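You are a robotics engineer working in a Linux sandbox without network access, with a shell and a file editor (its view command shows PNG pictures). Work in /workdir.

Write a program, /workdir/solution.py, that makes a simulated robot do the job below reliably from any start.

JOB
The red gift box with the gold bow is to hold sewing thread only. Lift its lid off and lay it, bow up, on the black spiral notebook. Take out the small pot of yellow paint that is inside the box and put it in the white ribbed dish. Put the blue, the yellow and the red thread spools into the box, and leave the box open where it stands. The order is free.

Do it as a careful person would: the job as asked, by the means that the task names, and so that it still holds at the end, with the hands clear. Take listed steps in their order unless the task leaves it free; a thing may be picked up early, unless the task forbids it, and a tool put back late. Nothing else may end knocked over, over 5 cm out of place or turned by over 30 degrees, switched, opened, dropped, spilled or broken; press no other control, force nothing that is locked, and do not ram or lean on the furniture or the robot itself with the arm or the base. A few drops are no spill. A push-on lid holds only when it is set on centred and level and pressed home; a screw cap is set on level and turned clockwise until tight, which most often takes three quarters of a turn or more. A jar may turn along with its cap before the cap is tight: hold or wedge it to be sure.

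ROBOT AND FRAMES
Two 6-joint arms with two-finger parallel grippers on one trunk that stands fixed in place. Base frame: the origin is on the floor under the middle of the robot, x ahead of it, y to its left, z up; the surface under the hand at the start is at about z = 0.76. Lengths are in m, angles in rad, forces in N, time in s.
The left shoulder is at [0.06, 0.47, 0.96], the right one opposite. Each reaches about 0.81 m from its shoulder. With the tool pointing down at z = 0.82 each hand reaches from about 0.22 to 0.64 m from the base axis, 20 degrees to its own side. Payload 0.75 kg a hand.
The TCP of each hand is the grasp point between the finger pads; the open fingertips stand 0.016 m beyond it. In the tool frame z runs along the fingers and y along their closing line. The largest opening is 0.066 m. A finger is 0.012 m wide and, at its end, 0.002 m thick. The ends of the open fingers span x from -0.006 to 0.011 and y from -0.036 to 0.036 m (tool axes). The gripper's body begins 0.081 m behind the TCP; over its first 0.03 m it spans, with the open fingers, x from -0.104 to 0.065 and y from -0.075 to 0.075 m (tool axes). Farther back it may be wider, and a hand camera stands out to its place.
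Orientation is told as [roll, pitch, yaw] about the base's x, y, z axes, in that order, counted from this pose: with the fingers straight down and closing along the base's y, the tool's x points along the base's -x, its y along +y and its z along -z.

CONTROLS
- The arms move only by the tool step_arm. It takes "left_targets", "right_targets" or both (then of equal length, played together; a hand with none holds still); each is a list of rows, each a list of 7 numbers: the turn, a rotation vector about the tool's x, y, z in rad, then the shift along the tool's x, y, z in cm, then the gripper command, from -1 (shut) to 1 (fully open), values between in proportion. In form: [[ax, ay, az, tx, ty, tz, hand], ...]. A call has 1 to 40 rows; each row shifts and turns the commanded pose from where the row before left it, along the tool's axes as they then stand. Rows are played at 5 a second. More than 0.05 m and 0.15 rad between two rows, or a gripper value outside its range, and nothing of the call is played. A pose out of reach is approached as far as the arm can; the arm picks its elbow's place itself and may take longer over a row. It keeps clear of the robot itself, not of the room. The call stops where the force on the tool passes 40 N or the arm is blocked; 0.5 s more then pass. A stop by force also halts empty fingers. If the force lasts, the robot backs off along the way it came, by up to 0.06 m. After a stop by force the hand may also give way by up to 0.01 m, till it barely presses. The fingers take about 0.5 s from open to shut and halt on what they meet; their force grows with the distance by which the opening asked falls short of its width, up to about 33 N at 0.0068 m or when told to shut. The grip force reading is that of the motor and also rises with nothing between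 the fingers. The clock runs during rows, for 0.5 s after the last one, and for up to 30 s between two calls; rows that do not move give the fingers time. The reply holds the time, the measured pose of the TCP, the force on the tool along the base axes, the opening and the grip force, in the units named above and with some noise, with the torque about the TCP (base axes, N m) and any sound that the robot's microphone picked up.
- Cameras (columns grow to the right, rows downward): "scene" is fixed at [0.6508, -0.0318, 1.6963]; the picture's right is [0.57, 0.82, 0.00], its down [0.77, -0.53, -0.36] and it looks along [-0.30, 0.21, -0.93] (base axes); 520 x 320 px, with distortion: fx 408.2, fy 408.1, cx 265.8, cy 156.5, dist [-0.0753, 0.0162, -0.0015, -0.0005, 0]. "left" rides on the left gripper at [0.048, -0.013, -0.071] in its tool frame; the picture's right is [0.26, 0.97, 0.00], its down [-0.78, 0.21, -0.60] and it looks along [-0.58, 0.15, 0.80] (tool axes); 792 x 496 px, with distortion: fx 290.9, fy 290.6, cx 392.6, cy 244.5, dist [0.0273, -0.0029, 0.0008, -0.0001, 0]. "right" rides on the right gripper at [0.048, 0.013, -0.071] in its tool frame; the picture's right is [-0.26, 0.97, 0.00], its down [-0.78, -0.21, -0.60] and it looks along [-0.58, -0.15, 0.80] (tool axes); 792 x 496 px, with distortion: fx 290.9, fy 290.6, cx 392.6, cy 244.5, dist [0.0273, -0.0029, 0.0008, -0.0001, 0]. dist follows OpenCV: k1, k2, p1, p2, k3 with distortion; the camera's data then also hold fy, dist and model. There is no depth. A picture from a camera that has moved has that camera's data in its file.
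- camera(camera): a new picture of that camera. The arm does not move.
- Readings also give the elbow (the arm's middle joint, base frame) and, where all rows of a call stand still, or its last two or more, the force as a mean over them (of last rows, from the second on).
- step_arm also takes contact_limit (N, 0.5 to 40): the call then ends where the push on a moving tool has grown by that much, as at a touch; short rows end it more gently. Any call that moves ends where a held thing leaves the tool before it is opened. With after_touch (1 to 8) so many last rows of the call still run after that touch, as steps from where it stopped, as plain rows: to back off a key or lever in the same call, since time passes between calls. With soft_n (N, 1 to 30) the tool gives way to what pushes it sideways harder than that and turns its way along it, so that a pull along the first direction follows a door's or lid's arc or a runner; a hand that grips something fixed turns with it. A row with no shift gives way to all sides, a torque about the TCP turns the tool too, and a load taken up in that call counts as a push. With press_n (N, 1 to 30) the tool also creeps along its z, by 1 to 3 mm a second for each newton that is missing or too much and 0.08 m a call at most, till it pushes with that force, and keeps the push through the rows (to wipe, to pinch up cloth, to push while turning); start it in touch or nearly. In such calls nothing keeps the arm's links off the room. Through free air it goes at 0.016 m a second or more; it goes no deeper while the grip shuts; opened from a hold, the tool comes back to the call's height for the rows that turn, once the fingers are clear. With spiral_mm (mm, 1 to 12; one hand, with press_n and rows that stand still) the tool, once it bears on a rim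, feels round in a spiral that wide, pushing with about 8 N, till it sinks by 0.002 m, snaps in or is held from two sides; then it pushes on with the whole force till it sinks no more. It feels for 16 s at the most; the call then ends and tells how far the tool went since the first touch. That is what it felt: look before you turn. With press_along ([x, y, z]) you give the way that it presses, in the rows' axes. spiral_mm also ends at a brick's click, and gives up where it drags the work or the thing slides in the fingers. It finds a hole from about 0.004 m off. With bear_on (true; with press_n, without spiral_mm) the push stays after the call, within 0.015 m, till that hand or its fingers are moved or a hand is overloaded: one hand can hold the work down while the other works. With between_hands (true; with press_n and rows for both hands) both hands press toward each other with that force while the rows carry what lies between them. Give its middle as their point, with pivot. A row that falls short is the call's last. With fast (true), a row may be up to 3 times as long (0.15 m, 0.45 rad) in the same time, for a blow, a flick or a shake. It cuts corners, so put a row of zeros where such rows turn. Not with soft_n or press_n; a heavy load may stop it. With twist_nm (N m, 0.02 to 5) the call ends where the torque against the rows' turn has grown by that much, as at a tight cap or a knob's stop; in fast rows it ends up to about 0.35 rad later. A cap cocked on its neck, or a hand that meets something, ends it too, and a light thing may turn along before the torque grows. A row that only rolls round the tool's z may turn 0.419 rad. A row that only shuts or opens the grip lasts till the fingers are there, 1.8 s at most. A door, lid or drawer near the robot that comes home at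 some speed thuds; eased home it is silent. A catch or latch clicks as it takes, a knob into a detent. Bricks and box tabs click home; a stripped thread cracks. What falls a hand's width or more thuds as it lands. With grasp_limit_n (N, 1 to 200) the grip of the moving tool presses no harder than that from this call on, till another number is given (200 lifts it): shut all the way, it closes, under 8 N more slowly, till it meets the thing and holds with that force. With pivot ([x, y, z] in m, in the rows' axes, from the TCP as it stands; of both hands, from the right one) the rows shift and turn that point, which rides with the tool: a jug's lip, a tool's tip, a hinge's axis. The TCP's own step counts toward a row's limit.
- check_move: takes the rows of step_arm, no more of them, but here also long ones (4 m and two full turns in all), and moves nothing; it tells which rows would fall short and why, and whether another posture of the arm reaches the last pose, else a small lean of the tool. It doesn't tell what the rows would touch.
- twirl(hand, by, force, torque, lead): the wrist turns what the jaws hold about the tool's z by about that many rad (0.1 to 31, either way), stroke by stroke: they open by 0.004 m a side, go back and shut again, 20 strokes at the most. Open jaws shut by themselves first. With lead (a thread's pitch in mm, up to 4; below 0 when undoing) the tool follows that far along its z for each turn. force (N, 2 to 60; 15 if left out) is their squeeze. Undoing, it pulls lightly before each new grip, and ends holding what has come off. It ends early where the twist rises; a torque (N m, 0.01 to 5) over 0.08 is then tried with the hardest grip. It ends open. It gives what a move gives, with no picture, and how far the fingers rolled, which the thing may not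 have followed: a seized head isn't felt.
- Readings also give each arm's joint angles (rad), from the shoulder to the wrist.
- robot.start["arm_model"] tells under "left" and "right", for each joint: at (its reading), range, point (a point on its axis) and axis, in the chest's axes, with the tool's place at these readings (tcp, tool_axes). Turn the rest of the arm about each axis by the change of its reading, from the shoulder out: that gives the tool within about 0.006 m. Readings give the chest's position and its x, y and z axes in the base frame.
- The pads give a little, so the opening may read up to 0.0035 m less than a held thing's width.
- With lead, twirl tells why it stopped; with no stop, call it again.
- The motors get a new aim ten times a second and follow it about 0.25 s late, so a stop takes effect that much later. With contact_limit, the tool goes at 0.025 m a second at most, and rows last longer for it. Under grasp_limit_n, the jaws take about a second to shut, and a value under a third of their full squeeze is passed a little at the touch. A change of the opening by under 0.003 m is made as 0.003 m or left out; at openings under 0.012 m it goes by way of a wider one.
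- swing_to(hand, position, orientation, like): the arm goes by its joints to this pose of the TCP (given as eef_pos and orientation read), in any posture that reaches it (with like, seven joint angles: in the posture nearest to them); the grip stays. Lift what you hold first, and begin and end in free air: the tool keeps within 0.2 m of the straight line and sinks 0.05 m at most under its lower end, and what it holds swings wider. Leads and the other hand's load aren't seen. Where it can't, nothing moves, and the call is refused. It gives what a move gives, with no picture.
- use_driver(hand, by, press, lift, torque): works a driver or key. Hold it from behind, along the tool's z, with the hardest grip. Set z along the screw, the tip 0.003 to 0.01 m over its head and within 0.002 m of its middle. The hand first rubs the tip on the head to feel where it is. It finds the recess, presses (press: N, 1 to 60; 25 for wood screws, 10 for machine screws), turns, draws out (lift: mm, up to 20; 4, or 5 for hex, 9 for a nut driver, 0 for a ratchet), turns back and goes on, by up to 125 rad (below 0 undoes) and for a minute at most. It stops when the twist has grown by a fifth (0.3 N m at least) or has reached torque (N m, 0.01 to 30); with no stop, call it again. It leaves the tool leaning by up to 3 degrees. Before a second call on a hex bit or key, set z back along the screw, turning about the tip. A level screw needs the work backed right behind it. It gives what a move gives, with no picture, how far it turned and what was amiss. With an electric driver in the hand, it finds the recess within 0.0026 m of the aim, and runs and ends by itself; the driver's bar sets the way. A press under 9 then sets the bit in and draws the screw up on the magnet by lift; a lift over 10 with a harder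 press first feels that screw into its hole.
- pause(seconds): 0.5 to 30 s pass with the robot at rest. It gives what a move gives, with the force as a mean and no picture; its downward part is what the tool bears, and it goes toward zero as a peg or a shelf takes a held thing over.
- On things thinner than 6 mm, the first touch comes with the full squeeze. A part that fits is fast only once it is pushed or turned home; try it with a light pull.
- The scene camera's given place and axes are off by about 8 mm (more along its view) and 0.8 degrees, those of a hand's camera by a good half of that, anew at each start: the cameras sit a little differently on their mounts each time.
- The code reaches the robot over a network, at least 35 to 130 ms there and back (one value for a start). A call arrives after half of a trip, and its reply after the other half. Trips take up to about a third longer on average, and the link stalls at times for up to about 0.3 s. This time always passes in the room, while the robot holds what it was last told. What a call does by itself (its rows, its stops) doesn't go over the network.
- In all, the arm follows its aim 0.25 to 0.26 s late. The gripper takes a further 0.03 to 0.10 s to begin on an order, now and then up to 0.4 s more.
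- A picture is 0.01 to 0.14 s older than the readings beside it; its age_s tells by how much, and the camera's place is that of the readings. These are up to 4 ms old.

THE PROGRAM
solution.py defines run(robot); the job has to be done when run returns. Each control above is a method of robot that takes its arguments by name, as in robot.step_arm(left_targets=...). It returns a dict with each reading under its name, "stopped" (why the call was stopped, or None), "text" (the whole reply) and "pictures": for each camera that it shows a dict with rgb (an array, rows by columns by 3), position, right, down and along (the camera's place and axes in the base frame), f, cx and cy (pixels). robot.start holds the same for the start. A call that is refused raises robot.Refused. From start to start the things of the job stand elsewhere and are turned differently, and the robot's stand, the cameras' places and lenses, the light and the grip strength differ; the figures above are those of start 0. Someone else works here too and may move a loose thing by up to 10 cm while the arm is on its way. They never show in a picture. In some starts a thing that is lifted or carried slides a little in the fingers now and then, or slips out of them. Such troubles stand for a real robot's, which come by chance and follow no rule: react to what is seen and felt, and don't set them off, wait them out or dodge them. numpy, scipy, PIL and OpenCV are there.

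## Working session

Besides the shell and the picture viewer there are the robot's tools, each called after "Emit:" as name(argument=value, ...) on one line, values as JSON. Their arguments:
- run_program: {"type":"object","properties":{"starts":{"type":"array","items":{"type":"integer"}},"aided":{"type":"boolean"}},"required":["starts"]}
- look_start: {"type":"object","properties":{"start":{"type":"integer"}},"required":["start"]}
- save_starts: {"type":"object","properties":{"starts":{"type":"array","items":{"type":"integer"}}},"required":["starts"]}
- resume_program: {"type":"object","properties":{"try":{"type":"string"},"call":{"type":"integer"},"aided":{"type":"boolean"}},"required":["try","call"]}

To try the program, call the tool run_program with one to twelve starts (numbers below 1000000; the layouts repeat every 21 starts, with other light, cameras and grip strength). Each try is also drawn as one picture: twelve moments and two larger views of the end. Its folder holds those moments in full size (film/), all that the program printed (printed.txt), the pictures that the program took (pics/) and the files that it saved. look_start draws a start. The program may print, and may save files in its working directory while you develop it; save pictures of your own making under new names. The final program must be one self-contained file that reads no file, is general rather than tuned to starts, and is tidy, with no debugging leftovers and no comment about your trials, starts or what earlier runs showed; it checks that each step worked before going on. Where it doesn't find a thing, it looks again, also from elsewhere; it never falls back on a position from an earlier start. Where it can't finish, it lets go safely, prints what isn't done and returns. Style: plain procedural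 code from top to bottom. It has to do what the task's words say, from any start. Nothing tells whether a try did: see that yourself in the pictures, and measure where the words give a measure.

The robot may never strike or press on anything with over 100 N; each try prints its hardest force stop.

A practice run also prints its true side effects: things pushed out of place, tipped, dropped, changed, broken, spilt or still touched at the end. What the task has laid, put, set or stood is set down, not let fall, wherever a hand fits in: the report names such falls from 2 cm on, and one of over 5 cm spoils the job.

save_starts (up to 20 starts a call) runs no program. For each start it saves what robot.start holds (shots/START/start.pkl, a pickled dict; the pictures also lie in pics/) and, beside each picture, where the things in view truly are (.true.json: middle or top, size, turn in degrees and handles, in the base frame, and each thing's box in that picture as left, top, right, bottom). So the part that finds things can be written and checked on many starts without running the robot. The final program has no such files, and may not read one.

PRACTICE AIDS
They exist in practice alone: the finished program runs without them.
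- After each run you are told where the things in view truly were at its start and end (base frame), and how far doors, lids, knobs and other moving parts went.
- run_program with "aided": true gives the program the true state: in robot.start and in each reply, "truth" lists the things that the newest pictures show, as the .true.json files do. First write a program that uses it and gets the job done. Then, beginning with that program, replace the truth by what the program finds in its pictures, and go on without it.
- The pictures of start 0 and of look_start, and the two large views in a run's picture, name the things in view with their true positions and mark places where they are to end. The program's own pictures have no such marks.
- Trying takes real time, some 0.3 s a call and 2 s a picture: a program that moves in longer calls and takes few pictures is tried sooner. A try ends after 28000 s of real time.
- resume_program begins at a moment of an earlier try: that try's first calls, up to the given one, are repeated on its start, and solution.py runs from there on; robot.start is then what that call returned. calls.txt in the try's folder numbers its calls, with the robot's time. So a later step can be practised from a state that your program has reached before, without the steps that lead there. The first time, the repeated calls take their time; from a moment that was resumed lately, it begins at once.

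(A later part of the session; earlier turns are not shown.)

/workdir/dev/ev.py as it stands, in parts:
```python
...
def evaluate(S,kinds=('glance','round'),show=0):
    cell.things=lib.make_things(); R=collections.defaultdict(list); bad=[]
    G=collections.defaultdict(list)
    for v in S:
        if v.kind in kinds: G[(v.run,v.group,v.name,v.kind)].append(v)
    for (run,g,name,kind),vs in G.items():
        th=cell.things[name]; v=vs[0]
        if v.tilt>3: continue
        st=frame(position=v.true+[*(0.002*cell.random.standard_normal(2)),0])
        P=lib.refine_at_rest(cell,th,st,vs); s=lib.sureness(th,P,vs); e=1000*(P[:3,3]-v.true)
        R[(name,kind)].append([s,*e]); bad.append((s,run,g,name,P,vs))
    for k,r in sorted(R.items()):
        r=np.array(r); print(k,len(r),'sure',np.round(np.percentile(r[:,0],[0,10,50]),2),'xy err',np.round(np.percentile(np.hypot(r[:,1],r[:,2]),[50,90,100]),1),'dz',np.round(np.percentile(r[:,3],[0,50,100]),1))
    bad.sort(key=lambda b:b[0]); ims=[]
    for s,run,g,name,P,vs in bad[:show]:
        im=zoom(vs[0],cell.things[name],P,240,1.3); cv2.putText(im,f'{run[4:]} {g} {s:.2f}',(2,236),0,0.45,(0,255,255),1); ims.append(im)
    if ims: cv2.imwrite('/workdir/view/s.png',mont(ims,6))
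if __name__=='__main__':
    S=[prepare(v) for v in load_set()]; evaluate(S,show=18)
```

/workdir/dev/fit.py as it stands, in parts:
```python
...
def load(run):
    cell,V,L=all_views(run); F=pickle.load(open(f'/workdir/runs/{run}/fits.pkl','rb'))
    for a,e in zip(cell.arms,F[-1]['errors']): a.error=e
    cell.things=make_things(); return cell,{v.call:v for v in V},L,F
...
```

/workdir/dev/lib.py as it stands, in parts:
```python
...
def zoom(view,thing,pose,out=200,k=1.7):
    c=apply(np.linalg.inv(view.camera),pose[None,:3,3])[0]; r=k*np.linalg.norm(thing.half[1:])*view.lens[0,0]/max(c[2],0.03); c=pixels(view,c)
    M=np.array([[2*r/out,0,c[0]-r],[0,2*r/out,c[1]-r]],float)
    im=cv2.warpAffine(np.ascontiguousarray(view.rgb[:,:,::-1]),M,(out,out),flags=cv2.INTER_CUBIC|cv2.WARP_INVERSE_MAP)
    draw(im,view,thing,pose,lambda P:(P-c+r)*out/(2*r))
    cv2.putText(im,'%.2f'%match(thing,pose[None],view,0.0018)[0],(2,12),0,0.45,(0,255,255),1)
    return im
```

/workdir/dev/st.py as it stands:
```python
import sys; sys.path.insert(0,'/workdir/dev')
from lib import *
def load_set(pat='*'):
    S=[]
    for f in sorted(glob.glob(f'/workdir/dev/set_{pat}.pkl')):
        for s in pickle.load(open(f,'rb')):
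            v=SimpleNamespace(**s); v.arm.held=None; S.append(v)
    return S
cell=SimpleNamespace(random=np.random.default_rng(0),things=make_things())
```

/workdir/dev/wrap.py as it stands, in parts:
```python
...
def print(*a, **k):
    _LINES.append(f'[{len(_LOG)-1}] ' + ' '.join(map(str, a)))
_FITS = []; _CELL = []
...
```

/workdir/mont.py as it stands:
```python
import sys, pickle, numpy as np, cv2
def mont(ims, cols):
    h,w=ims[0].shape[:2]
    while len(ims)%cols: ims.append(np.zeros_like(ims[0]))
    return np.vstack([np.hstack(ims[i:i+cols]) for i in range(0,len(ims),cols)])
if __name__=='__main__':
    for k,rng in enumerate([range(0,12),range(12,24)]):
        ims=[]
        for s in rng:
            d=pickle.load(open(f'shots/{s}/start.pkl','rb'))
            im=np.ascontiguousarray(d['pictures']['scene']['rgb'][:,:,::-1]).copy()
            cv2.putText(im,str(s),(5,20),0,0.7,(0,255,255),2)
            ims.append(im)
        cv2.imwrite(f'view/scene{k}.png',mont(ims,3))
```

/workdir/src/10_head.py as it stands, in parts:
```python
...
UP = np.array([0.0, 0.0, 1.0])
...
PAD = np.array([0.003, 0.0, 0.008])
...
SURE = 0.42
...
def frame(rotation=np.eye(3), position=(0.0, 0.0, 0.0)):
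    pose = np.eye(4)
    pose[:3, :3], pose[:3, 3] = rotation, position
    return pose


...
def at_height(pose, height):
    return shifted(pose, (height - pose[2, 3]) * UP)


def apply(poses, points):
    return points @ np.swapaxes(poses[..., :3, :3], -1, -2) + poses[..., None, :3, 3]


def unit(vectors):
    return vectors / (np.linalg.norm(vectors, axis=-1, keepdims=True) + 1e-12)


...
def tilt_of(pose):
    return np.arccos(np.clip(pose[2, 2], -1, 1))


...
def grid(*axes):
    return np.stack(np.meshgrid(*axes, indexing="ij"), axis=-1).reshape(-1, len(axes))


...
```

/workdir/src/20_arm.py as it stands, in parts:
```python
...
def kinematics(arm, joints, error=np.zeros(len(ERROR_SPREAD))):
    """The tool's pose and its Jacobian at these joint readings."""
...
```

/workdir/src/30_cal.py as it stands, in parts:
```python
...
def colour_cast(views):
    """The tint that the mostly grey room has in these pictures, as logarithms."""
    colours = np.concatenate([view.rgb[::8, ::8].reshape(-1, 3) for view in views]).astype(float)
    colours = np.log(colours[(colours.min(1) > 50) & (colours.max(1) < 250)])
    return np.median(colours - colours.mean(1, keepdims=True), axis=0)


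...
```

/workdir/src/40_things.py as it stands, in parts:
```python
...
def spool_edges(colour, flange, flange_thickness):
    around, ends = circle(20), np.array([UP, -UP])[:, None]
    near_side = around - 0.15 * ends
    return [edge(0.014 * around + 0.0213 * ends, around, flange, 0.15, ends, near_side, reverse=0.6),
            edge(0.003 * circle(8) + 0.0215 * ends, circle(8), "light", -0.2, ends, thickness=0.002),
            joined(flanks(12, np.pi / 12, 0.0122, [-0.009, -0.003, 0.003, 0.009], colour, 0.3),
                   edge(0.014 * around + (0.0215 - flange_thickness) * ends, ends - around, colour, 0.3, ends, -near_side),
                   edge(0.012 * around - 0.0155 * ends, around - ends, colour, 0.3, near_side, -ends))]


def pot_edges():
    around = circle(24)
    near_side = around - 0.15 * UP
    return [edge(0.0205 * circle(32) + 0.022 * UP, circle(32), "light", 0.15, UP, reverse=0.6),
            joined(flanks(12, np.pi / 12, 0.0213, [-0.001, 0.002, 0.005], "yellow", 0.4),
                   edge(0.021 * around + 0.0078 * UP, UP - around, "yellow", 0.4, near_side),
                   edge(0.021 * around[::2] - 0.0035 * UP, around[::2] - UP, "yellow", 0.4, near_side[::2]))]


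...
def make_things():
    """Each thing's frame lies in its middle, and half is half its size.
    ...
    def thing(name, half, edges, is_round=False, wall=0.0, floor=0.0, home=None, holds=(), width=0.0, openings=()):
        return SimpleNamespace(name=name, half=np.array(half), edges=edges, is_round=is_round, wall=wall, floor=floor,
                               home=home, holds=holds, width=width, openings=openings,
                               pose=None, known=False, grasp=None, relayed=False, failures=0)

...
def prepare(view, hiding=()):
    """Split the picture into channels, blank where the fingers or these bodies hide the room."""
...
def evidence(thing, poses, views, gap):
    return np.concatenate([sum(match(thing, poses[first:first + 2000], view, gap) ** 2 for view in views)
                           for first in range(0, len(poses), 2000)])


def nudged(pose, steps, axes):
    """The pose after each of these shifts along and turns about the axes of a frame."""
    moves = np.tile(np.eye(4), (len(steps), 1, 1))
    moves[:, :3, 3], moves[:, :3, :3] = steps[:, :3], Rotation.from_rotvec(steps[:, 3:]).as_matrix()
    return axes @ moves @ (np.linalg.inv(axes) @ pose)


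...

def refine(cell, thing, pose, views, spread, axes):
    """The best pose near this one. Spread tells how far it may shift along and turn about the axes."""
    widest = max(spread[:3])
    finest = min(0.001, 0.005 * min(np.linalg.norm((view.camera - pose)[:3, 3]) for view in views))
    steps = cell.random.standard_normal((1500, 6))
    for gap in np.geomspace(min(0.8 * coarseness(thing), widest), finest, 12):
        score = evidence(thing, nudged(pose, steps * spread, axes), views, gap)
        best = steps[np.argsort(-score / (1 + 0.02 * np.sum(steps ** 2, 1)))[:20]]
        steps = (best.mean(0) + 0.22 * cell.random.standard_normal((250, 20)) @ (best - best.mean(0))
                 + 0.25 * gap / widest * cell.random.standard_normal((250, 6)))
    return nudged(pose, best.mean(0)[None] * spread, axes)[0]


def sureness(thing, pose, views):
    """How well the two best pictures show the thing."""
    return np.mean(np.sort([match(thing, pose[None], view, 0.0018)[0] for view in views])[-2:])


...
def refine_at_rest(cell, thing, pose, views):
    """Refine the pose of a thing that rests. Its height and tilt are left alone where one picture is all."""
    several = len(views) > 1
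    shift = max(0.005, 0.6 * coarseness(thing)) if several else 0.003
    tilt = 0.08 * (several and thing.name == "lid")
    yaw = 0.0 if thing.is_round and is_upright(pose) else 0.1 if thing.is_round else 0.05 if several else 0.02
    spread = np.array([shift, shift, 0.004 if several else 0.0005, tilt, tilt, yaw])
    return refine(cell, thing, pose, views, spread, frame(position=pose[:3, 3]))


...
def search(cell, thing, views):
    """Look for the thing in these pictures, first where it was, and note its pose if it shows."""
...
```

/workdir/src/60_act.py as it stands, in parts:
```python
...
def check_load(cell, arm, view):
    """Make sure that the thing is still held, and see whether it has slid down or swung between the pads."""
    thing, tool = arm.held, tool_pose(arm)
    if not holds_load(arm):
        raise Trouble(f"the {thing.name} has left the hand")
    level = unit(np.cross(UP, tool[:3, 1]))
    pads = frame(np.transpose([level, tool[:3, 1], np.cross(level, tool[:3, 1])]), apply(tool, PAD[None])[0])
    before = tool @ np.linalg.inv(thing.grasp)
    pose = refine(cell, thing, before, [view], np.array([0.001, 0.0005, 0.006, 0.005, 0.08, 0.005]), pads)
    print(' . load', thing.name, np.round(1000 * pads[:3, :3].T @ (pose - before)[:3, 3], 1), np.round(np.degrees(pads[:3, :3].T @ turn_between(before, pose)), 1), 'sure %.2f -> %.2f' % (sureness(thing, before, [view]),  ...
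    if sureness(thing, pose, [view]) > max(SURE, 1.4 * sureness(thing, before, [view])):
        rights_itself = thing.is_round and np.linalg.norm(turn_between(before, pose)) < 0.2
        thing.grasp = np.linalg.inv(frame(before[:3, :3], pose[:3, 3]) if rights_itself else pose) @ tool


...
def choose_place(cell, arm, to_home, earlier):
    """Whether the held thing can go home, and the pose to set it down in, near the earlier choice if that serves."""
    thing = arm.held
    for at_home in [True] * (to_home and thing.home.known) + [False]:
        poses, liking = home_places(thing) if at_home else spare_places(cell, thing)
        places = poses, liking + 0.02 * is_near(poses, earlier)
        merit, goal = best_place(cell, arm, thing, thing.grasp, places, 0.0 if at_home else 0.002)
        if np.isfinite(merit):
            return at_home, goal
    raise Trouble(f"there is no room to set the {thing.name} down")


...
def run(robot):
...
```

```bash
cd /workdir && python dev/mkset.py $(cd runs; ls -d 012_*) | grep -c . ; cat > dev/evh.py <<'EOF'
from st import *
import lib, collections
def axes_of(tool):
    y=tool[:3,1]; x=unit(np.cross(UP,y)); return frame(np.transpose([x,y,np.cross(x,y)]),apply(tool,PAD[None])[0])
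def fit(th,v,st,A,gap,pw):
    steps=grid([-0.002,-0.001,0,0.001,0.002],[-0.0015,0,0.0015],np.arange(-0.004,0.022,0.001),[0],np.arange(-0.4,0.41,0.04),[0])
    P=lib.nudged(st,steps,A); sc=lib.evidence(th,P,[v],gap)/(1+pw*np.linalg.norm(steps/[0.004,0.004,0.01,1,0.2,1],axis=1))
    return P[sc.argmax()]
def run_(S,gap,pw,verbose=False,mod=None):
    ims=[]; cell.things=lib.make_things(); E=collections.defaultdict(list); first={}
    if mod: mod(cell.things)
    for v in S:
        th=cell.things[v.name]; tool=kinematics(v.arm,v.joints,v.arm.error)[0]; A=axes_of(tool)
        key=(v.run,v.name,v.arm.name)
        if key not in first or v.call-first[key][0]>14 : first[key]=(v.call,np.linalg.inv(tool)@v.start)
        first[key]=(v.call,first[key][1]); st=tool@first[key][1]
        Ps=[fit(th,v,st if k==0 else lib.nudged(st,np.array([[0,0,-0.003 if v.tilt>3 else -0.01,0,0.12*cell.random.choice([-1,1]),0]]),A)[0],A,gap,pw) for k in range(2)]
        for k,P in enumerate([st]+Ps):
            e=1000*A[:3,:3].T@(P[:3,3]-v.true); t=np.degrees(tilt_of(P)); t=min(t,180-t)
            E[(v.name=='pot',k)].append([e[0],e[2],t-v.tilt])
        e=np.array(E[(v.name=='pot',1)][-1])
        if verbose and (np.abs(e[:2]).max()>4 or abs(e[2])>5):
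            print(v.run[2:],v.call,v.name,'start',np.round(E[(v.name=='pot',0)][-1]),'fit',np.round(e),v.tilt,'sure',np.round([lib.sureness(th,P,[v]) for P in [st]+Ps],2))
            im=zoom(v,th,Ps[0],240,1.3); cv2.putText(im,f'{v.run[2:]} {v.call}',(2,236),0,0.45,(0,255,255),1); ims.append(im)
    for pot in (False,True):
        if E[(pot,0)]: print('  pot' if pot else '  spool',len(E[(pot,0)]),*[' | %s rms %s max %s'%(n,np.round(np.sqrt(np.mean(np.square(E[(pot,k)]),0)),1),np.round(np.abs(E[(pot,k)]).max(0))) for k,n in enumerate(('none','fit','slid'))])
    if ims: cv2.imwrite('/workdir/view/s.png',mont(ims[:24],6))
if __name__=='__main__':
    S=[prepare(v) for v in load_set() if v.kind=='held' and v.name=='pot']
    for gap,pw,c in ((0.0006,0.05,0.15),(0.0006,0.05,0.07),(0.001,0.05,0.07),(0.0006,0.12,0.07),(0.0006,0.12,0.15)):
        def mod(T): T['pot'].edges[0].contrast=c
        print(gap,pw,c); run_(S,gap,pw,mod=mod)
EOF
cd dev && time python evh.py
```

```text
20
0.0006 0.05 0.15
  pot 76  | none rms [1.8 4.2 2.4] max [ 5. 17. 12.]  | fit rms [1.9 2.3 3. ] max [ 6. 14. 13.]  | slid rms [2.1 2.8 4.2] max [ 7. 14. 23.]
0.0006 0.05 0.07
  pot 76  | none rms [1.8 4.2 2.4] max [ 5. 17. 12.]  | fit rms [1.8 2.1 2.1] max [ 5. 14. 13.]  | slid rms [2.1 2.3 3.4] max [ 6. 14. 16.]
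0.001 0.05 0.07
  pot 76  | none rms [1.8 4.2 2.4] max [ 5. 17. 12.]  | fit rms [2.3 2.  5.7] max [ 6. 13. 21.]  | slid rms [2.2 2.8 5.3] max [ 6. 14. 25.]
0.0006 0.12 0.07
  pot 76  | none rms [1.8 4.2 2.4] max [ 5. 17. 12.]  | fit rms [1.8 2.1 2. ] max [ 5. 14. 13.]  | slid rms [2.1 2.9 3.2] max [ 6. 15. 16.]
0.0006 0.12 0.15
  pot 76  | none rms [1.8 4.2 2.4] max [ 5. 17. 12.]  | fit rms [1.8 2.3 2.6] max [ 6. 14. 13.]  | slid rms [1.8 3.  3.7] max [ 5. 15. 23.]
real	0m35.936s
user	1m7.528s
sys	0m0.241s
```

```bash
cd /workdir/dev && python - <<'EOF'
from evh import *
S=[prepare(v) for v in load_set() if v.kind=='held']
def mod(T):
    for t in T.values():
        if t.is_round and t.home: t.edges[0].contrast=0.07
run_(S,0.0006,0.08,True,mod)
EOF
```

```text
1_start17 95 pot start [  2. -17. -10.] fit [-0.  1. -6.] 10 sure [0.11 0.8  0.82]
1_start17 101 pot start [  1. -16.  -3.] fit [  3. -14.  13.] 8 sure [0.13 0.47 0.47]
1_start17 291 red spool start [-3.  4.  4.] fit [-2. -0.  5.] 4 sure [0.78 0.77 0.78]
2_start2 143 pot start [-4. -0.  0.] fit [-5. -0.  0.] 0 sure [0.74 0.71 0.7 ]
2_start5 103 pot start [  4. -15.  -8.] fit [  5. -10.  -3.] 9 sure [0.08 0.42 0.43]
2_start7 143 pot start [-5.  2.  0.] fit [-5.  1.  0.] 0 sure [0.58 0.71 0.7 ]
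  spool 131  | none rms [1.6 1.9 1.3] max [5. 6. 5.]  | fit rms [1.6 1.5 1.5] max [4. 3. 5.]  | slid rms [1.7 1.7 1.7] max [5. 6. 7.]
  pot 76  | none rms [1.8 4.2 2.4] max [ 5. 17. 12.]  | fit rms [1.8 2.1 2.1] max [ 5. 14. 13.]  | slid rms [1.9 2.3 2.8] max [ 5. 14. 15.]
```

View /workdir/view/s.png

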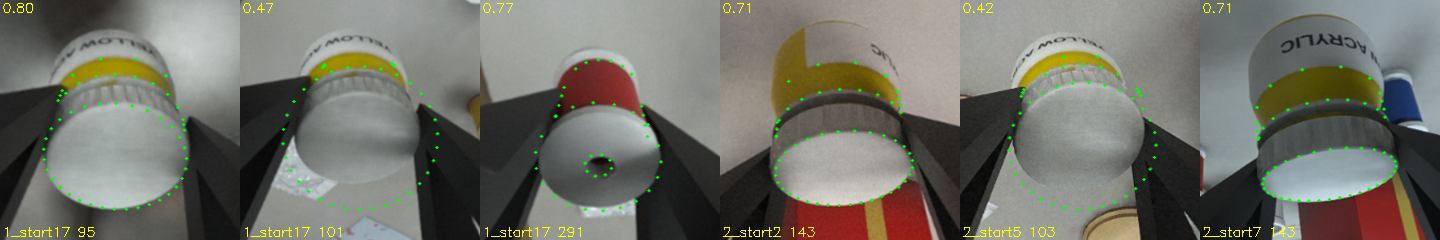

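```bash
cd /workdir && python - <<'EOF'
def sub(path, old, new):
    s = open(path).read()
    assert s.count(old) == 1, (path, old, s.count(old))
    open(path, 'w').write(s.replace(old, new))
A='src/60_act.py'
sub(A,'''    pose = refine(cell, thing, before, [view], np.array([0.001, 0.0005, 0.006, 0.005, 0.08, 0.005]), pads)
''','''    steps = grid(np.linspace(-0.002, 0.002, 5), [-0.0015, 0.0, 0.0015], np.arange(-0.004, 0.022, 0.001),
                 [0.0], np.linspace(-0.4, 0.4, 21), [0.0])
    poses = nudged(before, steps, pads)
    doubt = 1 + 0.08 * np.linalg.norm(steps / [0.004, 0.004, 0.01, 1, 0.2, 1], axis=1)
    pose = poses[np.argmax(evidence(thing, poses, [view], 0.0006 if thing.is_round else 0.001) / doubt)]
    _FITS.append(dict(at=view.call, name=thing.name, start=before, pose=pose, calls=[view.call], held=True, errors=[x.error.copy() for x in cell.arms]))  # DEV
''')
sub(A,'> max(SURE, 1.4 *','> max(0.5, 1.4 *')
sub(A,'0.0 if at_home else 0.002','-0.003 if at_home else 0.002')
T='src/40_things.py'
sub(T,'around, flange, 0.15, ends','around, flange, 0.1, ends')
sub(T,'"light", 0.15, UP, reverse','"light", 0.08, UP, reverse')
sub(T,'''def refine(cell, thing, pose, views, spread, axes):
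    """The best pose near this one. Spread tells how far it may shift along and turn about the axes."""
    widest = max(spread[:3])
''','''def refine(cell, thing, pose, views, spread):
    """The best pose near this one. Spread tells how far it may shift along and turn about the base's axes."""
    axes, widest = frame(position=pose[:3, 3]), max(spread[:3])
''')
sub(T,'''    spread = np.array([shift, shift, 0.004 if several else 0.0005, tilt, tilt, yaw])
    return refine(cell, thing, pose, views, spread, frame(position=pose[:3, 3]))''','''    return refine(cell, thing, pose, views, np.array([shift, shift, 0.004 if several else 0.0005, tilt, tilt, yaw]))''')
EOF
cd dev; sed -i 's/^    for k,r in sorted/    for k,r in sorted/' ev.py; python ev.py
cat > fp.py <<'EOF'
"""true and best false scores of the full search in the survey pictures"""
import sys,time; sys.path.insert(0,'/workdir/dev')
from slide import *
import lib
for run in sys.argv[1:]:
    cell,V,L,F=load(run); vs=list(V.values())[:14]
    for a in cell.arms: a.cast=colour_cast([v for v in vs if v.arm is a])
    vs=[prepare(v) for v in vs]; out=[]; lines=[]
    lib.print=lambda *a: lines.append(a)
    for n in ('lid','notebook','dish','blue spool','yellow spool','red spool'): lib.search(cell,cell.things[n],vs); out.append(lines[-1][-1][-4:])
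    box=cell.things['box']; box.pose=at_height(cell.things['lid'].pose,0.8085); box.known=True
    print(run,'true',out,end=' false')
    for n in ('pot','blue spool','yellow spool','red spool'):
        th=cell.things[n]; ghost=SimpleNamespace(**vars(th)); ghost.pose=None; lib.SURE=2; lines.clear(); lib.search(cell,ghost,vs); lib.SURE=0.42
        print('',n[:3],[l[-1][-4:]+('*' if th.pose is not None and np.linalg.norm(l[4]-th.pose[:3,3])<0.03 else '') for l in lines],end='')
    print()
EOF
python fp.py 012_start1 012_start3 012_start5 012_start8 011_start0
```

```text
('blue spool', 'glance') 56 sure [0.61 0.63 0.67] xy err [1.4 2.5 2.9] dz [-0.5 -0.   0.1]
('blue spool', 'round') 44 sure [0.   0.54 0.66] xy err [1.1 2.2 3.7] dz [-2.7 -1.4  0.2]
('pot', 'glance') 80 sure [0.36 0.47 0.74] xy err [1.2 2.8 3.8] dz [-0.3 -0.   0.3]
('pot', 'round') 71 sure [0.59 0.64 0.7 ] xy err [1.1 2.5 3.6] dz [-2.5 -0.3  1.2]
('red spool', 'glance') 32 sure [0.6  0.65 0.68] xy err [1.1 2.6 3.4] dz [-0.3 -0.   0.1]
('red spool', 'round') 29 sure [0.51 0.64 0.67] xy err [1.1 2.4 3.4] dz [-3.  -1.3  0.5]
('yellow spool', 'glance') 38 sure [0.66 0.7  0.76] xy err [1.2 2.4 3.4] dz [-0.2 -0.   0.1]
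('yellow spool', 'round') 32 sure [0.52 0.58 0.73] xy err [1.1 1.7 2.9] dz [-1.5 -0.3  1. ]
Still running in the background as job /tmp/bash_jobs.1000/9cd334d20894 (pid 3777).
```

```bash
cat /tmp/bash_jobs.1000/9cd334d20894/stdout | tail -80; cat /tmp/bash_jobs.1000/9cd334d20894/stderr | tail; cd /workdir; wc -l src/*.py
```

```text
('blue spool', 'glance') 56 sure [0.61 0.63 0.67] xy err [1.4 2.5 2.9] dz [-0.5 -0.   0.1]
('blue spool', 'round') 44 sure [0.   0.54 0.66] xy err [1.1 2.2 3.7] dz [-2.7 -1.4  0.2]
('pot', 'glance') 80 sure [0.36 0.47 0.74] xy err [1.2 2.8 3.8] dz [-0.3 -0.   0.3]
('pot', 'round') 71 sure [0.59 0.64 0.7 ] xy err [1.1 2.5 3.6] dz [-2.5 -0.3  1.2]
('red spool', 'glance') 32 sure [0.6  0.65 0.68] xy err [1.1 2.6 3.4] dz [-0.3 -0.   0.1]
('red spool', 'round') 29 sure [0.51 0.64 0.67] xy err [1.1 2.4 3.4] dz [-3.  -1.3  0.5]
('yellow spool', 'glance') 38 sure [0.66 0.7  0.76] xy err [1.2 2.4 3.4] dz [-0.2 -0.   0.1]
('yellow spool', 'round') 32 sure [0.52 0.58 0.73] xy err [1.1 1.7 2.9] dz [-1.5 -0.3  1. ]
012_start1 true ['0.67', '0.71', '0.89', '0.80', '0.81', '0.80'] false pot ['0.32', '0.56'] blu ['0.80*', '0.79*'] yel ['0.28', '0.81*'] red ['0.50', '0.57']
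012_start3 true ['0.68', '0.77', '0.86', '0.79', '0.80', '0.75'] false pot ['0.38', '0.49'] blu ['0.79*', '0.78*'] yel ['0.39', '0.80*'] red ['0.52', '0.46']
012_start5 true ['0.76', '0.79', '0.90', '0.80', '0.83', '0.82'] false pot ['0.40', '0.58'] blu ['0.41', '0.39'] yel ['0.32', '0.82*'] red ['0.36', '0.57']
012_start8 true ['0.77', '0.82', '0.88', '0.80', '0.80', '0.81'] false pot ['0.38', '0.50'] blu ['0.39', '0.50'] yel ['0.28', '0.80*'] red ['0.40', '0.46']
011_start0 true ['0.73', '0.76', '0.90', '0.78', '0.80', '0.82'] false pot ['0.36', '0.54'] blu ['0.45', '0.54'] yel ['0.31', '0.80*'] red ['0.43', '0.53']
  130 src/10_head.py
  208 src/20_arm.py
   87 src/30_cal.py
  280 src/40_things.py
  122 src/50_plan.py
  315 src/60_act.py
 1142 total
```

```bash
cd /workdir; cat src/10_head.py src/20_arm.py src/30_cal.py
```

```text
"""Open the red gift box, move its paint pot to the dish and put the three thread spools into it.

Both arms first calibrate themselves from their own pictures. Things are then found by laying
their known outlines over the hand cameras' pictures. Every move of a thing is planned against a
model of the hand, looked at from close up, and checked afterwards.

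Lengths are in m and angles in rad. A pose is a 4 x 4 matrix in the base frame.
"""
import itertools
from contextlib import contextmanager
from types import SimpleNamespace

import cv2
import numpy as np
from scipy.optimize import least_squares
from scipy.spatial.transform import Rotation

UP = np.array([0.0, 0.0, 1.0])
DOWN = np.diag([-1.0, 1.0, -1.0])
TABLE = 0.76
CRUISE = 0.95
WORK_AREA = ((0.18, 0.72), (-0.42, 0.55))
WIDEST = 0.066
PAD = np.array([0.003, 0.0, 0.008])
LINK = 0.306
WRIST_BEHIND_TCP = 0.2
EASY_REACH = 0.572
WRIST_REACH = 0.59
JOINTS = [0, 1, 3, 4, 5, 6]
FRICTION = np.radians([0.12, 1.25, 0.45, 0.2, 0.3, 0.15])
SURE = 0.42
STILL_SURE = 0.3
MOST_STEPS = 50
MOST_FAILURES = 6

# How far off an arm may be: its six joints, its base's tilt and place, its camera's axes and place.
ERROR_SPREAD = np.r_[np.radians([1.2, 0.5, 0.5, 3.0, 2.0, 4.0, 0.25, 0.25]), [0.004] * 3,
                     np.radians([0.4] * 3), [0.004] * 3]

# Sections of a finger in mm: the tool's z, its least and greatest x, and its thickness along y.
FINGER = [(15, 0, 6, 2), (8, -3, 9, 5), (2, -6, 10, 8), (-4, -8, 11, 10.5), (-10, -10, 12, 13),
          (-16, -13, 14, 15.5), (-22, -15, 16, 18), (-28, -18, 17, 21), (-34, -20, 18, 24), (-40, -22, 22, 27),
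          (-46, -24, 25, 27), (-52, -26, 27, 27), (-58, -22, 22, 31), (-64, -18, 18, 31)]

# Undersides of the left hand's body and cameras in mm: from and to in the tool's x and y, and its z.
BODY = [(-21, 21, -74, 74, -70), (-38, 30, -79, 79, -84), (30, 46, -25, 0, -72), (46, 62, -25, 0, -80),
        (-114, -60, -30, 30, -94), (40, 50, -40, 40, -107), (40, 40, -30, 30, -140), (40, 40, -30, 30, -180)]

# Places, headings and tilts (degrees) of the left hand's overview; the right hand's are mirrored.
PARK = ((0.26, 0.40, 1.03), 0, 0)
SURVEY = [((0.24, 0.14, 1.03), 0, 0), ((0.30, 0.00, 1.02), 25, 0), ((0.40, 0.10, 1.00), -25, 0),
          ((0.46, 0.14, 0.98), -55, 12), ((0.40, 0.16, 0.96), -5, 28), ((0.42, 0.32, 0.96), -65, 15),
          ((0.36, 0.30, 1.02), 10, -10)]


class Trouble(Exception):
    """A step did not go as planned."""


@contextmanager
def attempt():
    """Report trouble in the steps within, and go on after them."""
    try:
        yield
    except Trouble as trouble:
        print(f"Trouble: {trouble}.")


# ---------------------------------------------------------------- geometry

def turn(vector):
    return cv2.Rodrigues(np.asarray(vector, float))[0]


def turn_between(start, end):
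    return Rotation.from_matrix(end[:3, :3] @ start[:3, :3].T).as_rotvec()


def frame(rotation=np.eye(3), position=(0.0, 0.0, 0.0)):
    pose = np.eye(4)
    pose[:3, :3], pose[:3, 3] = rotation, position
    return pose


def shifted(pose, by):
    return frame(pose[:3, :3], pose[:3, 3] + by)


def at_height(pose, height):
    return shifted(pose, (height - pose[2, 3]) * UP)


def apply(poses, points):
    return points @ np.swapaxes(poses[..., :3, :3], -1, -2) + poses[..., None, :3, 3]


def unit(vectors):
    return vectors / (np.linalg.norm(vectors, axis=-1, keepdims=True) + 1e-12)


def wrap(angle):
    return (angle + np.pi) % (2 * np.pi) - np.pi


def hand_pose(position, yaw, tilt=0.0):
    """The fingers close along a level line and point down, tilted toward the heading yaw."""
    return frame(turn(yaw * UP) @ turn([0.0, -tilt, 0.0]) @ DOWN, position)


def tilt_of(pose):
    return np.arccos(np.clip(pose[2, 2], -1, 1))


def yaw_of(pose):
    return np.arctan2(pose[1, 0], pose[0, 0])


def grid(*axes):
    return np.stack(np.meshgrid(*axes, indexing="ij"), axis=-1).reshape(-1, len(axes))


def poses_at(places, rotations):
    """Every place with every rotation."""
    poses = np.tile(np.eye(4), (len(places), len(rotations), 1, 1))
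    poses[..., :3, :3], poses[..., :3, 3] = rotations, np.asarray(places)[:, None]
    return poses.reshape(-1, 4, 4)


def spins(count):
    return np.array([turn(2 * np.pi * k / count * UP) for k in range(count)])


# ---------------------------------------------------------------- arms

def make_arm(start, name):
    model = start["arm_model"][name]
    chest = np.array(start["chest position"])
    points = np.array(model["point"])[JOINTS] + chest
    axes = Rotation.from_matrix(np.array(model["tool_axes"]).T).as_matrix()
    return SimpleNamespace(
        name=name, side=1 if name == "left" else -1, shoulder=points[1], points=points,
        axes=unit(np.array(model["axis"])[JOINTS]), at=np.array(model["at"])[JOINTS],
        home=frame(axes, model["tcp"] + chest), error=np.zeros(len(ERROR_SPREAD)),
        cast=np.zeros(3), slack=np.zeros(6), stretch=EASY_REACH, grip=1.0, held=None, parked=False)


def kinematics(arm, joints, error=np.zeros(len(ERROR_SPREAD))):
    """The tool's pose and its Jacobian at these joint readings."""
    tilt = turn([error[6], error[7], 0.0])
    link = frame(tilt, arm.shoulder - tilt @ arm.shoulder + error[8:11])
    axes, points = [], []
    for axis, point, angle in zip(arm.axes, arm.points, joints - arm.at + error[:6]):
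        axes.append(link[:3, :3] @ axis)
        points.append(link[:3, :3] @ point + link[:3, 3])
        rotation = turn(axis * angle)
        link = link @ frame(rotation, point - rotation @ point)
    tool = link @ arm.home
    return tool, np.vstack([np.cross(axes, tool[:3, 3] - points).T, np.transpose(axes)])


def joints_for(arm, pose, joints, error=np.zeros(len(ERROR_SPREAD)), free=np.ones(6)):
    """The joint readings for a pose. Where not all joints are free, the place counts more than the turn."""
    weights = np.array([1, 1, 1, 0.05, 0.05, 0.05])
    for _ in range(6):
        tool, jacobian = kinematics(arm, joints, error)
        miss = weights * np.r_[pose[:3, 3] - tool[:3, 3], turn_between(tool, pose)]
        jacobian = weights[:, None] * jacobian * free
        step = np.linalg.solve(jacobian.T @ jacobian + 1e-7 * np.eye(6), jacobian.T @ miss)
        joints = joints + np.clip(step, -0.2, 0.2)
    return joints


def take_readings(cell, reply):
    for arm in cell.arms:
        rotation = Rotation.from_euler("xyz", reply[arm.name + "_orientation"]).as_matrix() @ DOWN
        read = frame(rotation, reply[arm.name + "_eef_pos"])
        arm.joints = joints_for(arm, read, np.array(reply[arm.name + "_joint angles"])[JOINTS])
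        arm.width = reply[arm.name + "_width"]


def tool_pose(arm):
    return kinematics(arm, arm.joints, arm.error)[0]


def wrist_way(arm, poses):
    """The way from the shoulder to the wrist."""
    return poses[..., :3, 3] - WRIST_BEHIND_TCP * poses[..., :3, 2] - arm.shoulder - arm.error[8:11]


def reach_of(arm, poses):
    return np.linalg.norm(wrist_way(arm, poses), axis=-1)


def wrist_angles(arm, poses):
    """The sine of the wrist's bend down from the forearm's line, and its roll."""
    way = wrist_way(arm, poses)
    side, share = unit(np.cross(UP, way)), np.minimum(reach_of(arm, poses) / (2 * LINK), 1)[:, None]
    forearm = share * unit(way) + np.sqrt(1 - share ** 2) * np.cross(side, unit(way))
    hinge = np.cross(forearm, poses[:, :3, 2])
    return np.sum(hinge * side, 1), np.abs(np.arctan2(*np.einsum("ni,nij->jn", hinge, poses[:, :3, :2])))


def leaned(arm, pose, pivot, stretch):
    """The pose, leaned about the pivot toward the shoulder till the wrist is no farther out than stretch."""
    step = turn(0.005 * unit(np.cross(UP, arm.shoulder - pivot)))
    for _ in range(200):
        if reach_of(arm, pose) <= stretch:
            break
        pose = frame(step, pivot - step @ pivot) @ pose
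    return pose


def lean_and_yaw(arm, pose):
    """An orientation as a lean off the vertical and a yaw that the wrist reaches without unwinding."""
    across = np.cross(-UP, pose[:3, 2])
    lean = unit(across) * np.arctan2(np.linalg.norm(across), -pose[2, 2])
    level = turn(-lean) @ pose[:3, :3] @ DOWN
    dx, dy, _ = wrist_way(arm, pose)
    bearing = np.arctan2(dy, dx)
    return lean, bearing + wrap(np.arctan2(level[1, 0], level[0, 0]) - bearing)


def poses_between(arm, start, end, step):
    (lean0, yaw0), (lean1, yaw1) = lean_and_yaw(arm, start), lean_and_yaw(arm, end)
    way = end[:3, 3] - start[:3, 3]
    count = int(max(np.linalg.norm(way) / step, (np.linalg.norm(lean1 - lean0) + abs(yaw1 - yaw0)) / 0.1)) + 1
    return [frame(turn(lean0 + t * (lean1 - lean0)) @ turn((yaw0 + t * (yaw1 - yaw0)) * UP) @ DOWN,
                  start[:3, 3] + t * way) for t in np.arange(1, count + 1) / count]


def play(cell, arm, rows):
    """Play the rows, and tell why they were stopped if they were."""
    for first in range(0, len(rows), 40):
        try:
            reply = cell.robot.step_arm(**{arm.name + "_targets": rows[first:first + 40]})
        except cell.robot.Refused as refusal:
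            return str(refusal)
        take_readings(cell, reply)
        if reply["stopped"]:
            return reply["stopped"]


def still_rows(arm, count):
    return [[0.0] * 6 + [arm.grip]] * count


def joint_path(arm, end, step):
    """The joints on the straight way to a pose. The sticky shoulder is spared a small reversal."""
    poses = [leaned(arm, pose, pose[:3, 3], arm.stretch) for pose in poses_between(arm, tool_pose(arm), end, step)]
    for free in (np.ones(6), np.array([1, 0, 1, 1, 1, 1])):
        path = [arm.joints]
        for pose in poses:
            path.append(joints_for(arm, pose, path[-1], arm.error, free))
        shoulder = np.array(path)[:, 1] - arm.joints[1]
        if shoulder[-1] * arm.slack[1] > 0 or np.abs(shoulder).max() > 0.012:
            break
    return path


def move(cell, arm, end, step=0.025, rest=1):
    """Go straight to a true pose. A joint that reverses gets the slack of its friction added."""
    arm.parked = False
    for _ in range(4):
        path, rows = joint_path(arm, end, step), []
        aim = kinematics(arm, arm.joints + arm.slack)[0]
        for before, joints in zip(path, path[1:]):
            arm.slack = np.clip(arm.slack + 6 * (joints - before), -FRICTION, FRICTION)
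            last, aim = aim, kinematics(arm, joints + arm.slack)[0]
            change = np.linalg.inv(last) @ aim
            rotation, shift = Rotation.from_matrix(change[:3, :3]).as_rotvec(), change[:3, 3]
            parts = int(max(np.linalg.norm(rotation) / 0.145, np.linalg.norm(shift) / 0.048)) + 1
            rows += [[*(rotation / parts).tolist(), *(100 * shift / parts).tolist(), arm.grip]] * parts
        stopped = play(cell, arm, rows + still_rows(arm, rest))
        if not stopped:
            return
        arm.slack = np.zeros(6)
        print(' . stopped', stopped[:150], 'reach %.3f' % reach_of(arm, tool_pose(arm)))  # DEV
        # In a nearly stretched arm the joints' friction alone can read as the force that stops a call.
        if "force" not in stopped or reach_of(arm, tool_pose(arm)) < EASY_REACH + 0.003:
            break
    raise Trouble(f"the {arm.name} arm stopped: {stopped}")


def grip_for(width):
    return float(np.clip(2 * width / WIDEST - 1, -1, 1))


def set_opening(cell, arm, width):
    arm.grip = grip_for(width)
    play(cell, arm, still_rows(arm, 3))


def rise(cell, arm, height):
    """Go straight up, at first in short steps that keep the hand on its line."""
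    start = tool_pose(arm)
    for level in (start[2, 3] + 0.008, start[2, 3] + 0.022, start[2, 3] + 0.04):
        if level < height and level < CRUISE - 0.02:
            move(cell, arm, at_height(start, level), step=0.008)
    if start[2, 3] < height - 0.005:
        move(cell, arm, at_height(start, height))


def lower(cell, arm, pose):
    """Go down to the pose in steps, till there or till something bears the hand. Tell how far above it ends."""
    def above():
        return tool_pose(arm)[2, 3] - pose[2, 3]

    behind = 0.0
    for height in (0.045, 0.025, 0.012, 0.005, 0.001, 0.0):
        if above() > height + 0.0015:
            move(cell, arm, shifted(pose, height * UP), step=0.012)
            behind = behind + above() - height if above() - height > 0.003 else 0.0
            if behind > 0.013:
                break
    return above()


def overview_pose(arm, place, heading, tilt):
    return hand_pose(np.multiply(place, [1, arm.side, 1]), arm.side * np.radians(heading), np.radians(tilt))


def park(cell, arm):
    if not arm.parked:
        rise(cell, arm, CRUISE)
        arm.stretch = EASY_REACH
        move(cell, arm, overview_pose(arm, *PARK), step=0.04)
        arm.parked = True


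def travel(cell, arm, end, height=CRUISE, stretch=EASY_REACH):
    """Have the other arm make room, and go to the pose over everything."""
    park(cell, cell.arms[arm.side > 0])
    rise(cell, arm, height)
    arm.stretch = max(stretch, EASY_REACH)
    step = 0.025 if arm.held else 0.04
    if end[2, 3] < height - 0.005:
        move(cell, arm, at_height(end, height), step)
    move(cell, arm, end, step, rest=4)


# ---------------------------------------------------------------- pictures and calibration

def take_view(cell, arm):
    """A picture of the arm's camera, freed of lens distortion."""
    picture = cell.robot.camera(camera=arm.name)["pictures"][arm.name]
    lens = np.array([[picture["f"], 0, picture["cx"]], [0, picture.get("fy", picture["f"]), picture["cy"]], [0, 0, 1]])
    axes = Rotation.from_matrix(np.transpose([picture["right"], picture["down"], picture["along"]])).as_matrix()
    rgb = cv2.undistort(np.ascontiguousarray(picture["rgb"]), lens, np.array(picture.get("dist", [0] * 5), float))
    mount = np.linalg.inv(kinematics(arm, arm.joints)[0]) @ frame(axes, picture["position"])
    return SimpleNamespace(arm=arm, rgb=rgb, lens=lens, joints=arm.joints, width=arm.width, mount=mount)


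def camera_pose(view, error):
    mount = frame(turn(error[11:14]) @ view.mount[:3, :3], view.mount[:3, 3] + error[14:17])
    return kinematics(view.arm, view.joints, error)[0] @ mount


def colour_cast(views):
    """The tint that the mostly grey room has in these pictures, as logarithms."""
    colours = np.concatenate([view.rgb[::8, ::8].reshape(-1, 3) for view in views]).astype(float)
    colours = np.log(colours[(colours.min(1) > 50) & (colours.max(1) < 250)])
    return np.median(colours - colours.mean(1, keepdims=True), axis=0)


def features(view):
    grey = cv2.cvtColor(view.rgb, cv2.COLOR_RGB2GRAY)
    grey = np.clip(grey * (160 / max(np.percentile(grey, 80), 1)), 0, 255).astype(np.uint8)
    fingers = cv2.morphologyEx((grey < 45).astype(np.uint8), cv2.MORPH_OPEN, np.ones((15, 15), np.uint8))
    free = 1 - cv2.dilate(fingers, np.ones((9, 9), np.uint8))
    spots, codes = cv2.SIFT_create(1500, contrastThreshold=0.015).detectAndCompute(grey, free)
    if len(spots) < 2:
        return np.zeros((0, 3)), np.zeros((0, 128))
    rays = np.array([[*spot.pt, 1.0] for spot in spots]) @ np.linalg.inv(view.lens).T
    return rays, np.sqrt(codes / codes.sum(1, keepdims=True))


def shared_rays(first, second):
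    """The rays of the features that two pictures share."""
    if min(len(first[0]), len(second[0])) < 15:
        return np.zeros((0, 2, 3))
    apart = np.sqrt(np.maximum(2 - 2 * first[1] @ second[1].T, 0))
    nearest, two = apart.argmin(1), np.partition(apart, 1, axis=1)
    sure = (two[:, 0] < 0.8 * two[:, 1]) & (apart.argmin(0)[nearest] == np.arange(len(nearest)))
    pairs = np.stack([first[0][sure], second[0][nearest[sure]]], axis=1)
    if len(pairs) < 15:
        return pairs[:0]
    good = cv2.findEssentialMat(pairs[:, 0, :2].copy(), pairs[:, 1, :2].copy(), np.eye(3),
                                cv2.USAC_MAGSAC, 0.999, 0.004)[1]
    return pairs[good[:, 0] > 0] if good is not None and good.sum() >= 12 else pairs[:0]


def calibrate(cell, views):
    """Find the arms' errors with which the rays of shared features meet; tell how many then do."""
    found = [features(view) for view in views]
    links, rays = [], []
    for i, j in itertools.combinations(range(len(views)), 2):
        pairs = cell.random.permutation(shared_rays(found[i], found[j]))[:80]
        links += [(i, j)] * len(pairs)
        rays += list(pairs)
    if not links:
        return 0
    links, rays = np.array(links), np.array(rays)

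    def errors(scaled):
        return dict(zip((arm.name for arm in cell.arms), scaled.reshape(2, -1) * ERROR_SPREAD))

    def pixels_off(scaled):
        cameras = np.array([camera_pose(view, errors(scaled)[view.arm.name]) for view in views])[links]
        ways = np.einsum("nkij,nkj->nki", cameras[:, :, :3, :3], rays)
        normals = np.cross(ways[:, ::-1], (cameras[:, 0, :3, 3] - cameras[:, 1, :3, 3])[:, None])
        slopes = np.einsum("nkji,nkj->nki", cameras[:, :, :3, :2], normals)
        return views[0].lens[0, 0] * np.sum(ways[:, 0] * normals[:, 0], 1) / np.linalg.norm(slopes, axis=(1, 2))

    def residuals(scaled, soft):
        off = pixels_off(scaled)
        return np.r_[np.sign(off) * np.sqrt(np.log1p((off / soft) ** 2)), scaled]

    scaled = np.zeros(2 * len(ERROR_SPREAD))
    for soft in (12.0, 4.0, 1.5, 0.6):
        scaled = least_squares(residuals, scaled, args=(soft,), max_nfev=10).x
    for arm in cell.arms:
        arm.error = errors(scaled)[arm.name]
    met = links[np.abs(pixels_off(scaled)) < 1.0]
    owners = np.array([view.arm.side for view in views])[met].sum(1)
    return min(np.sum(owners == kind) for kind in (-2, 0, 2))
```

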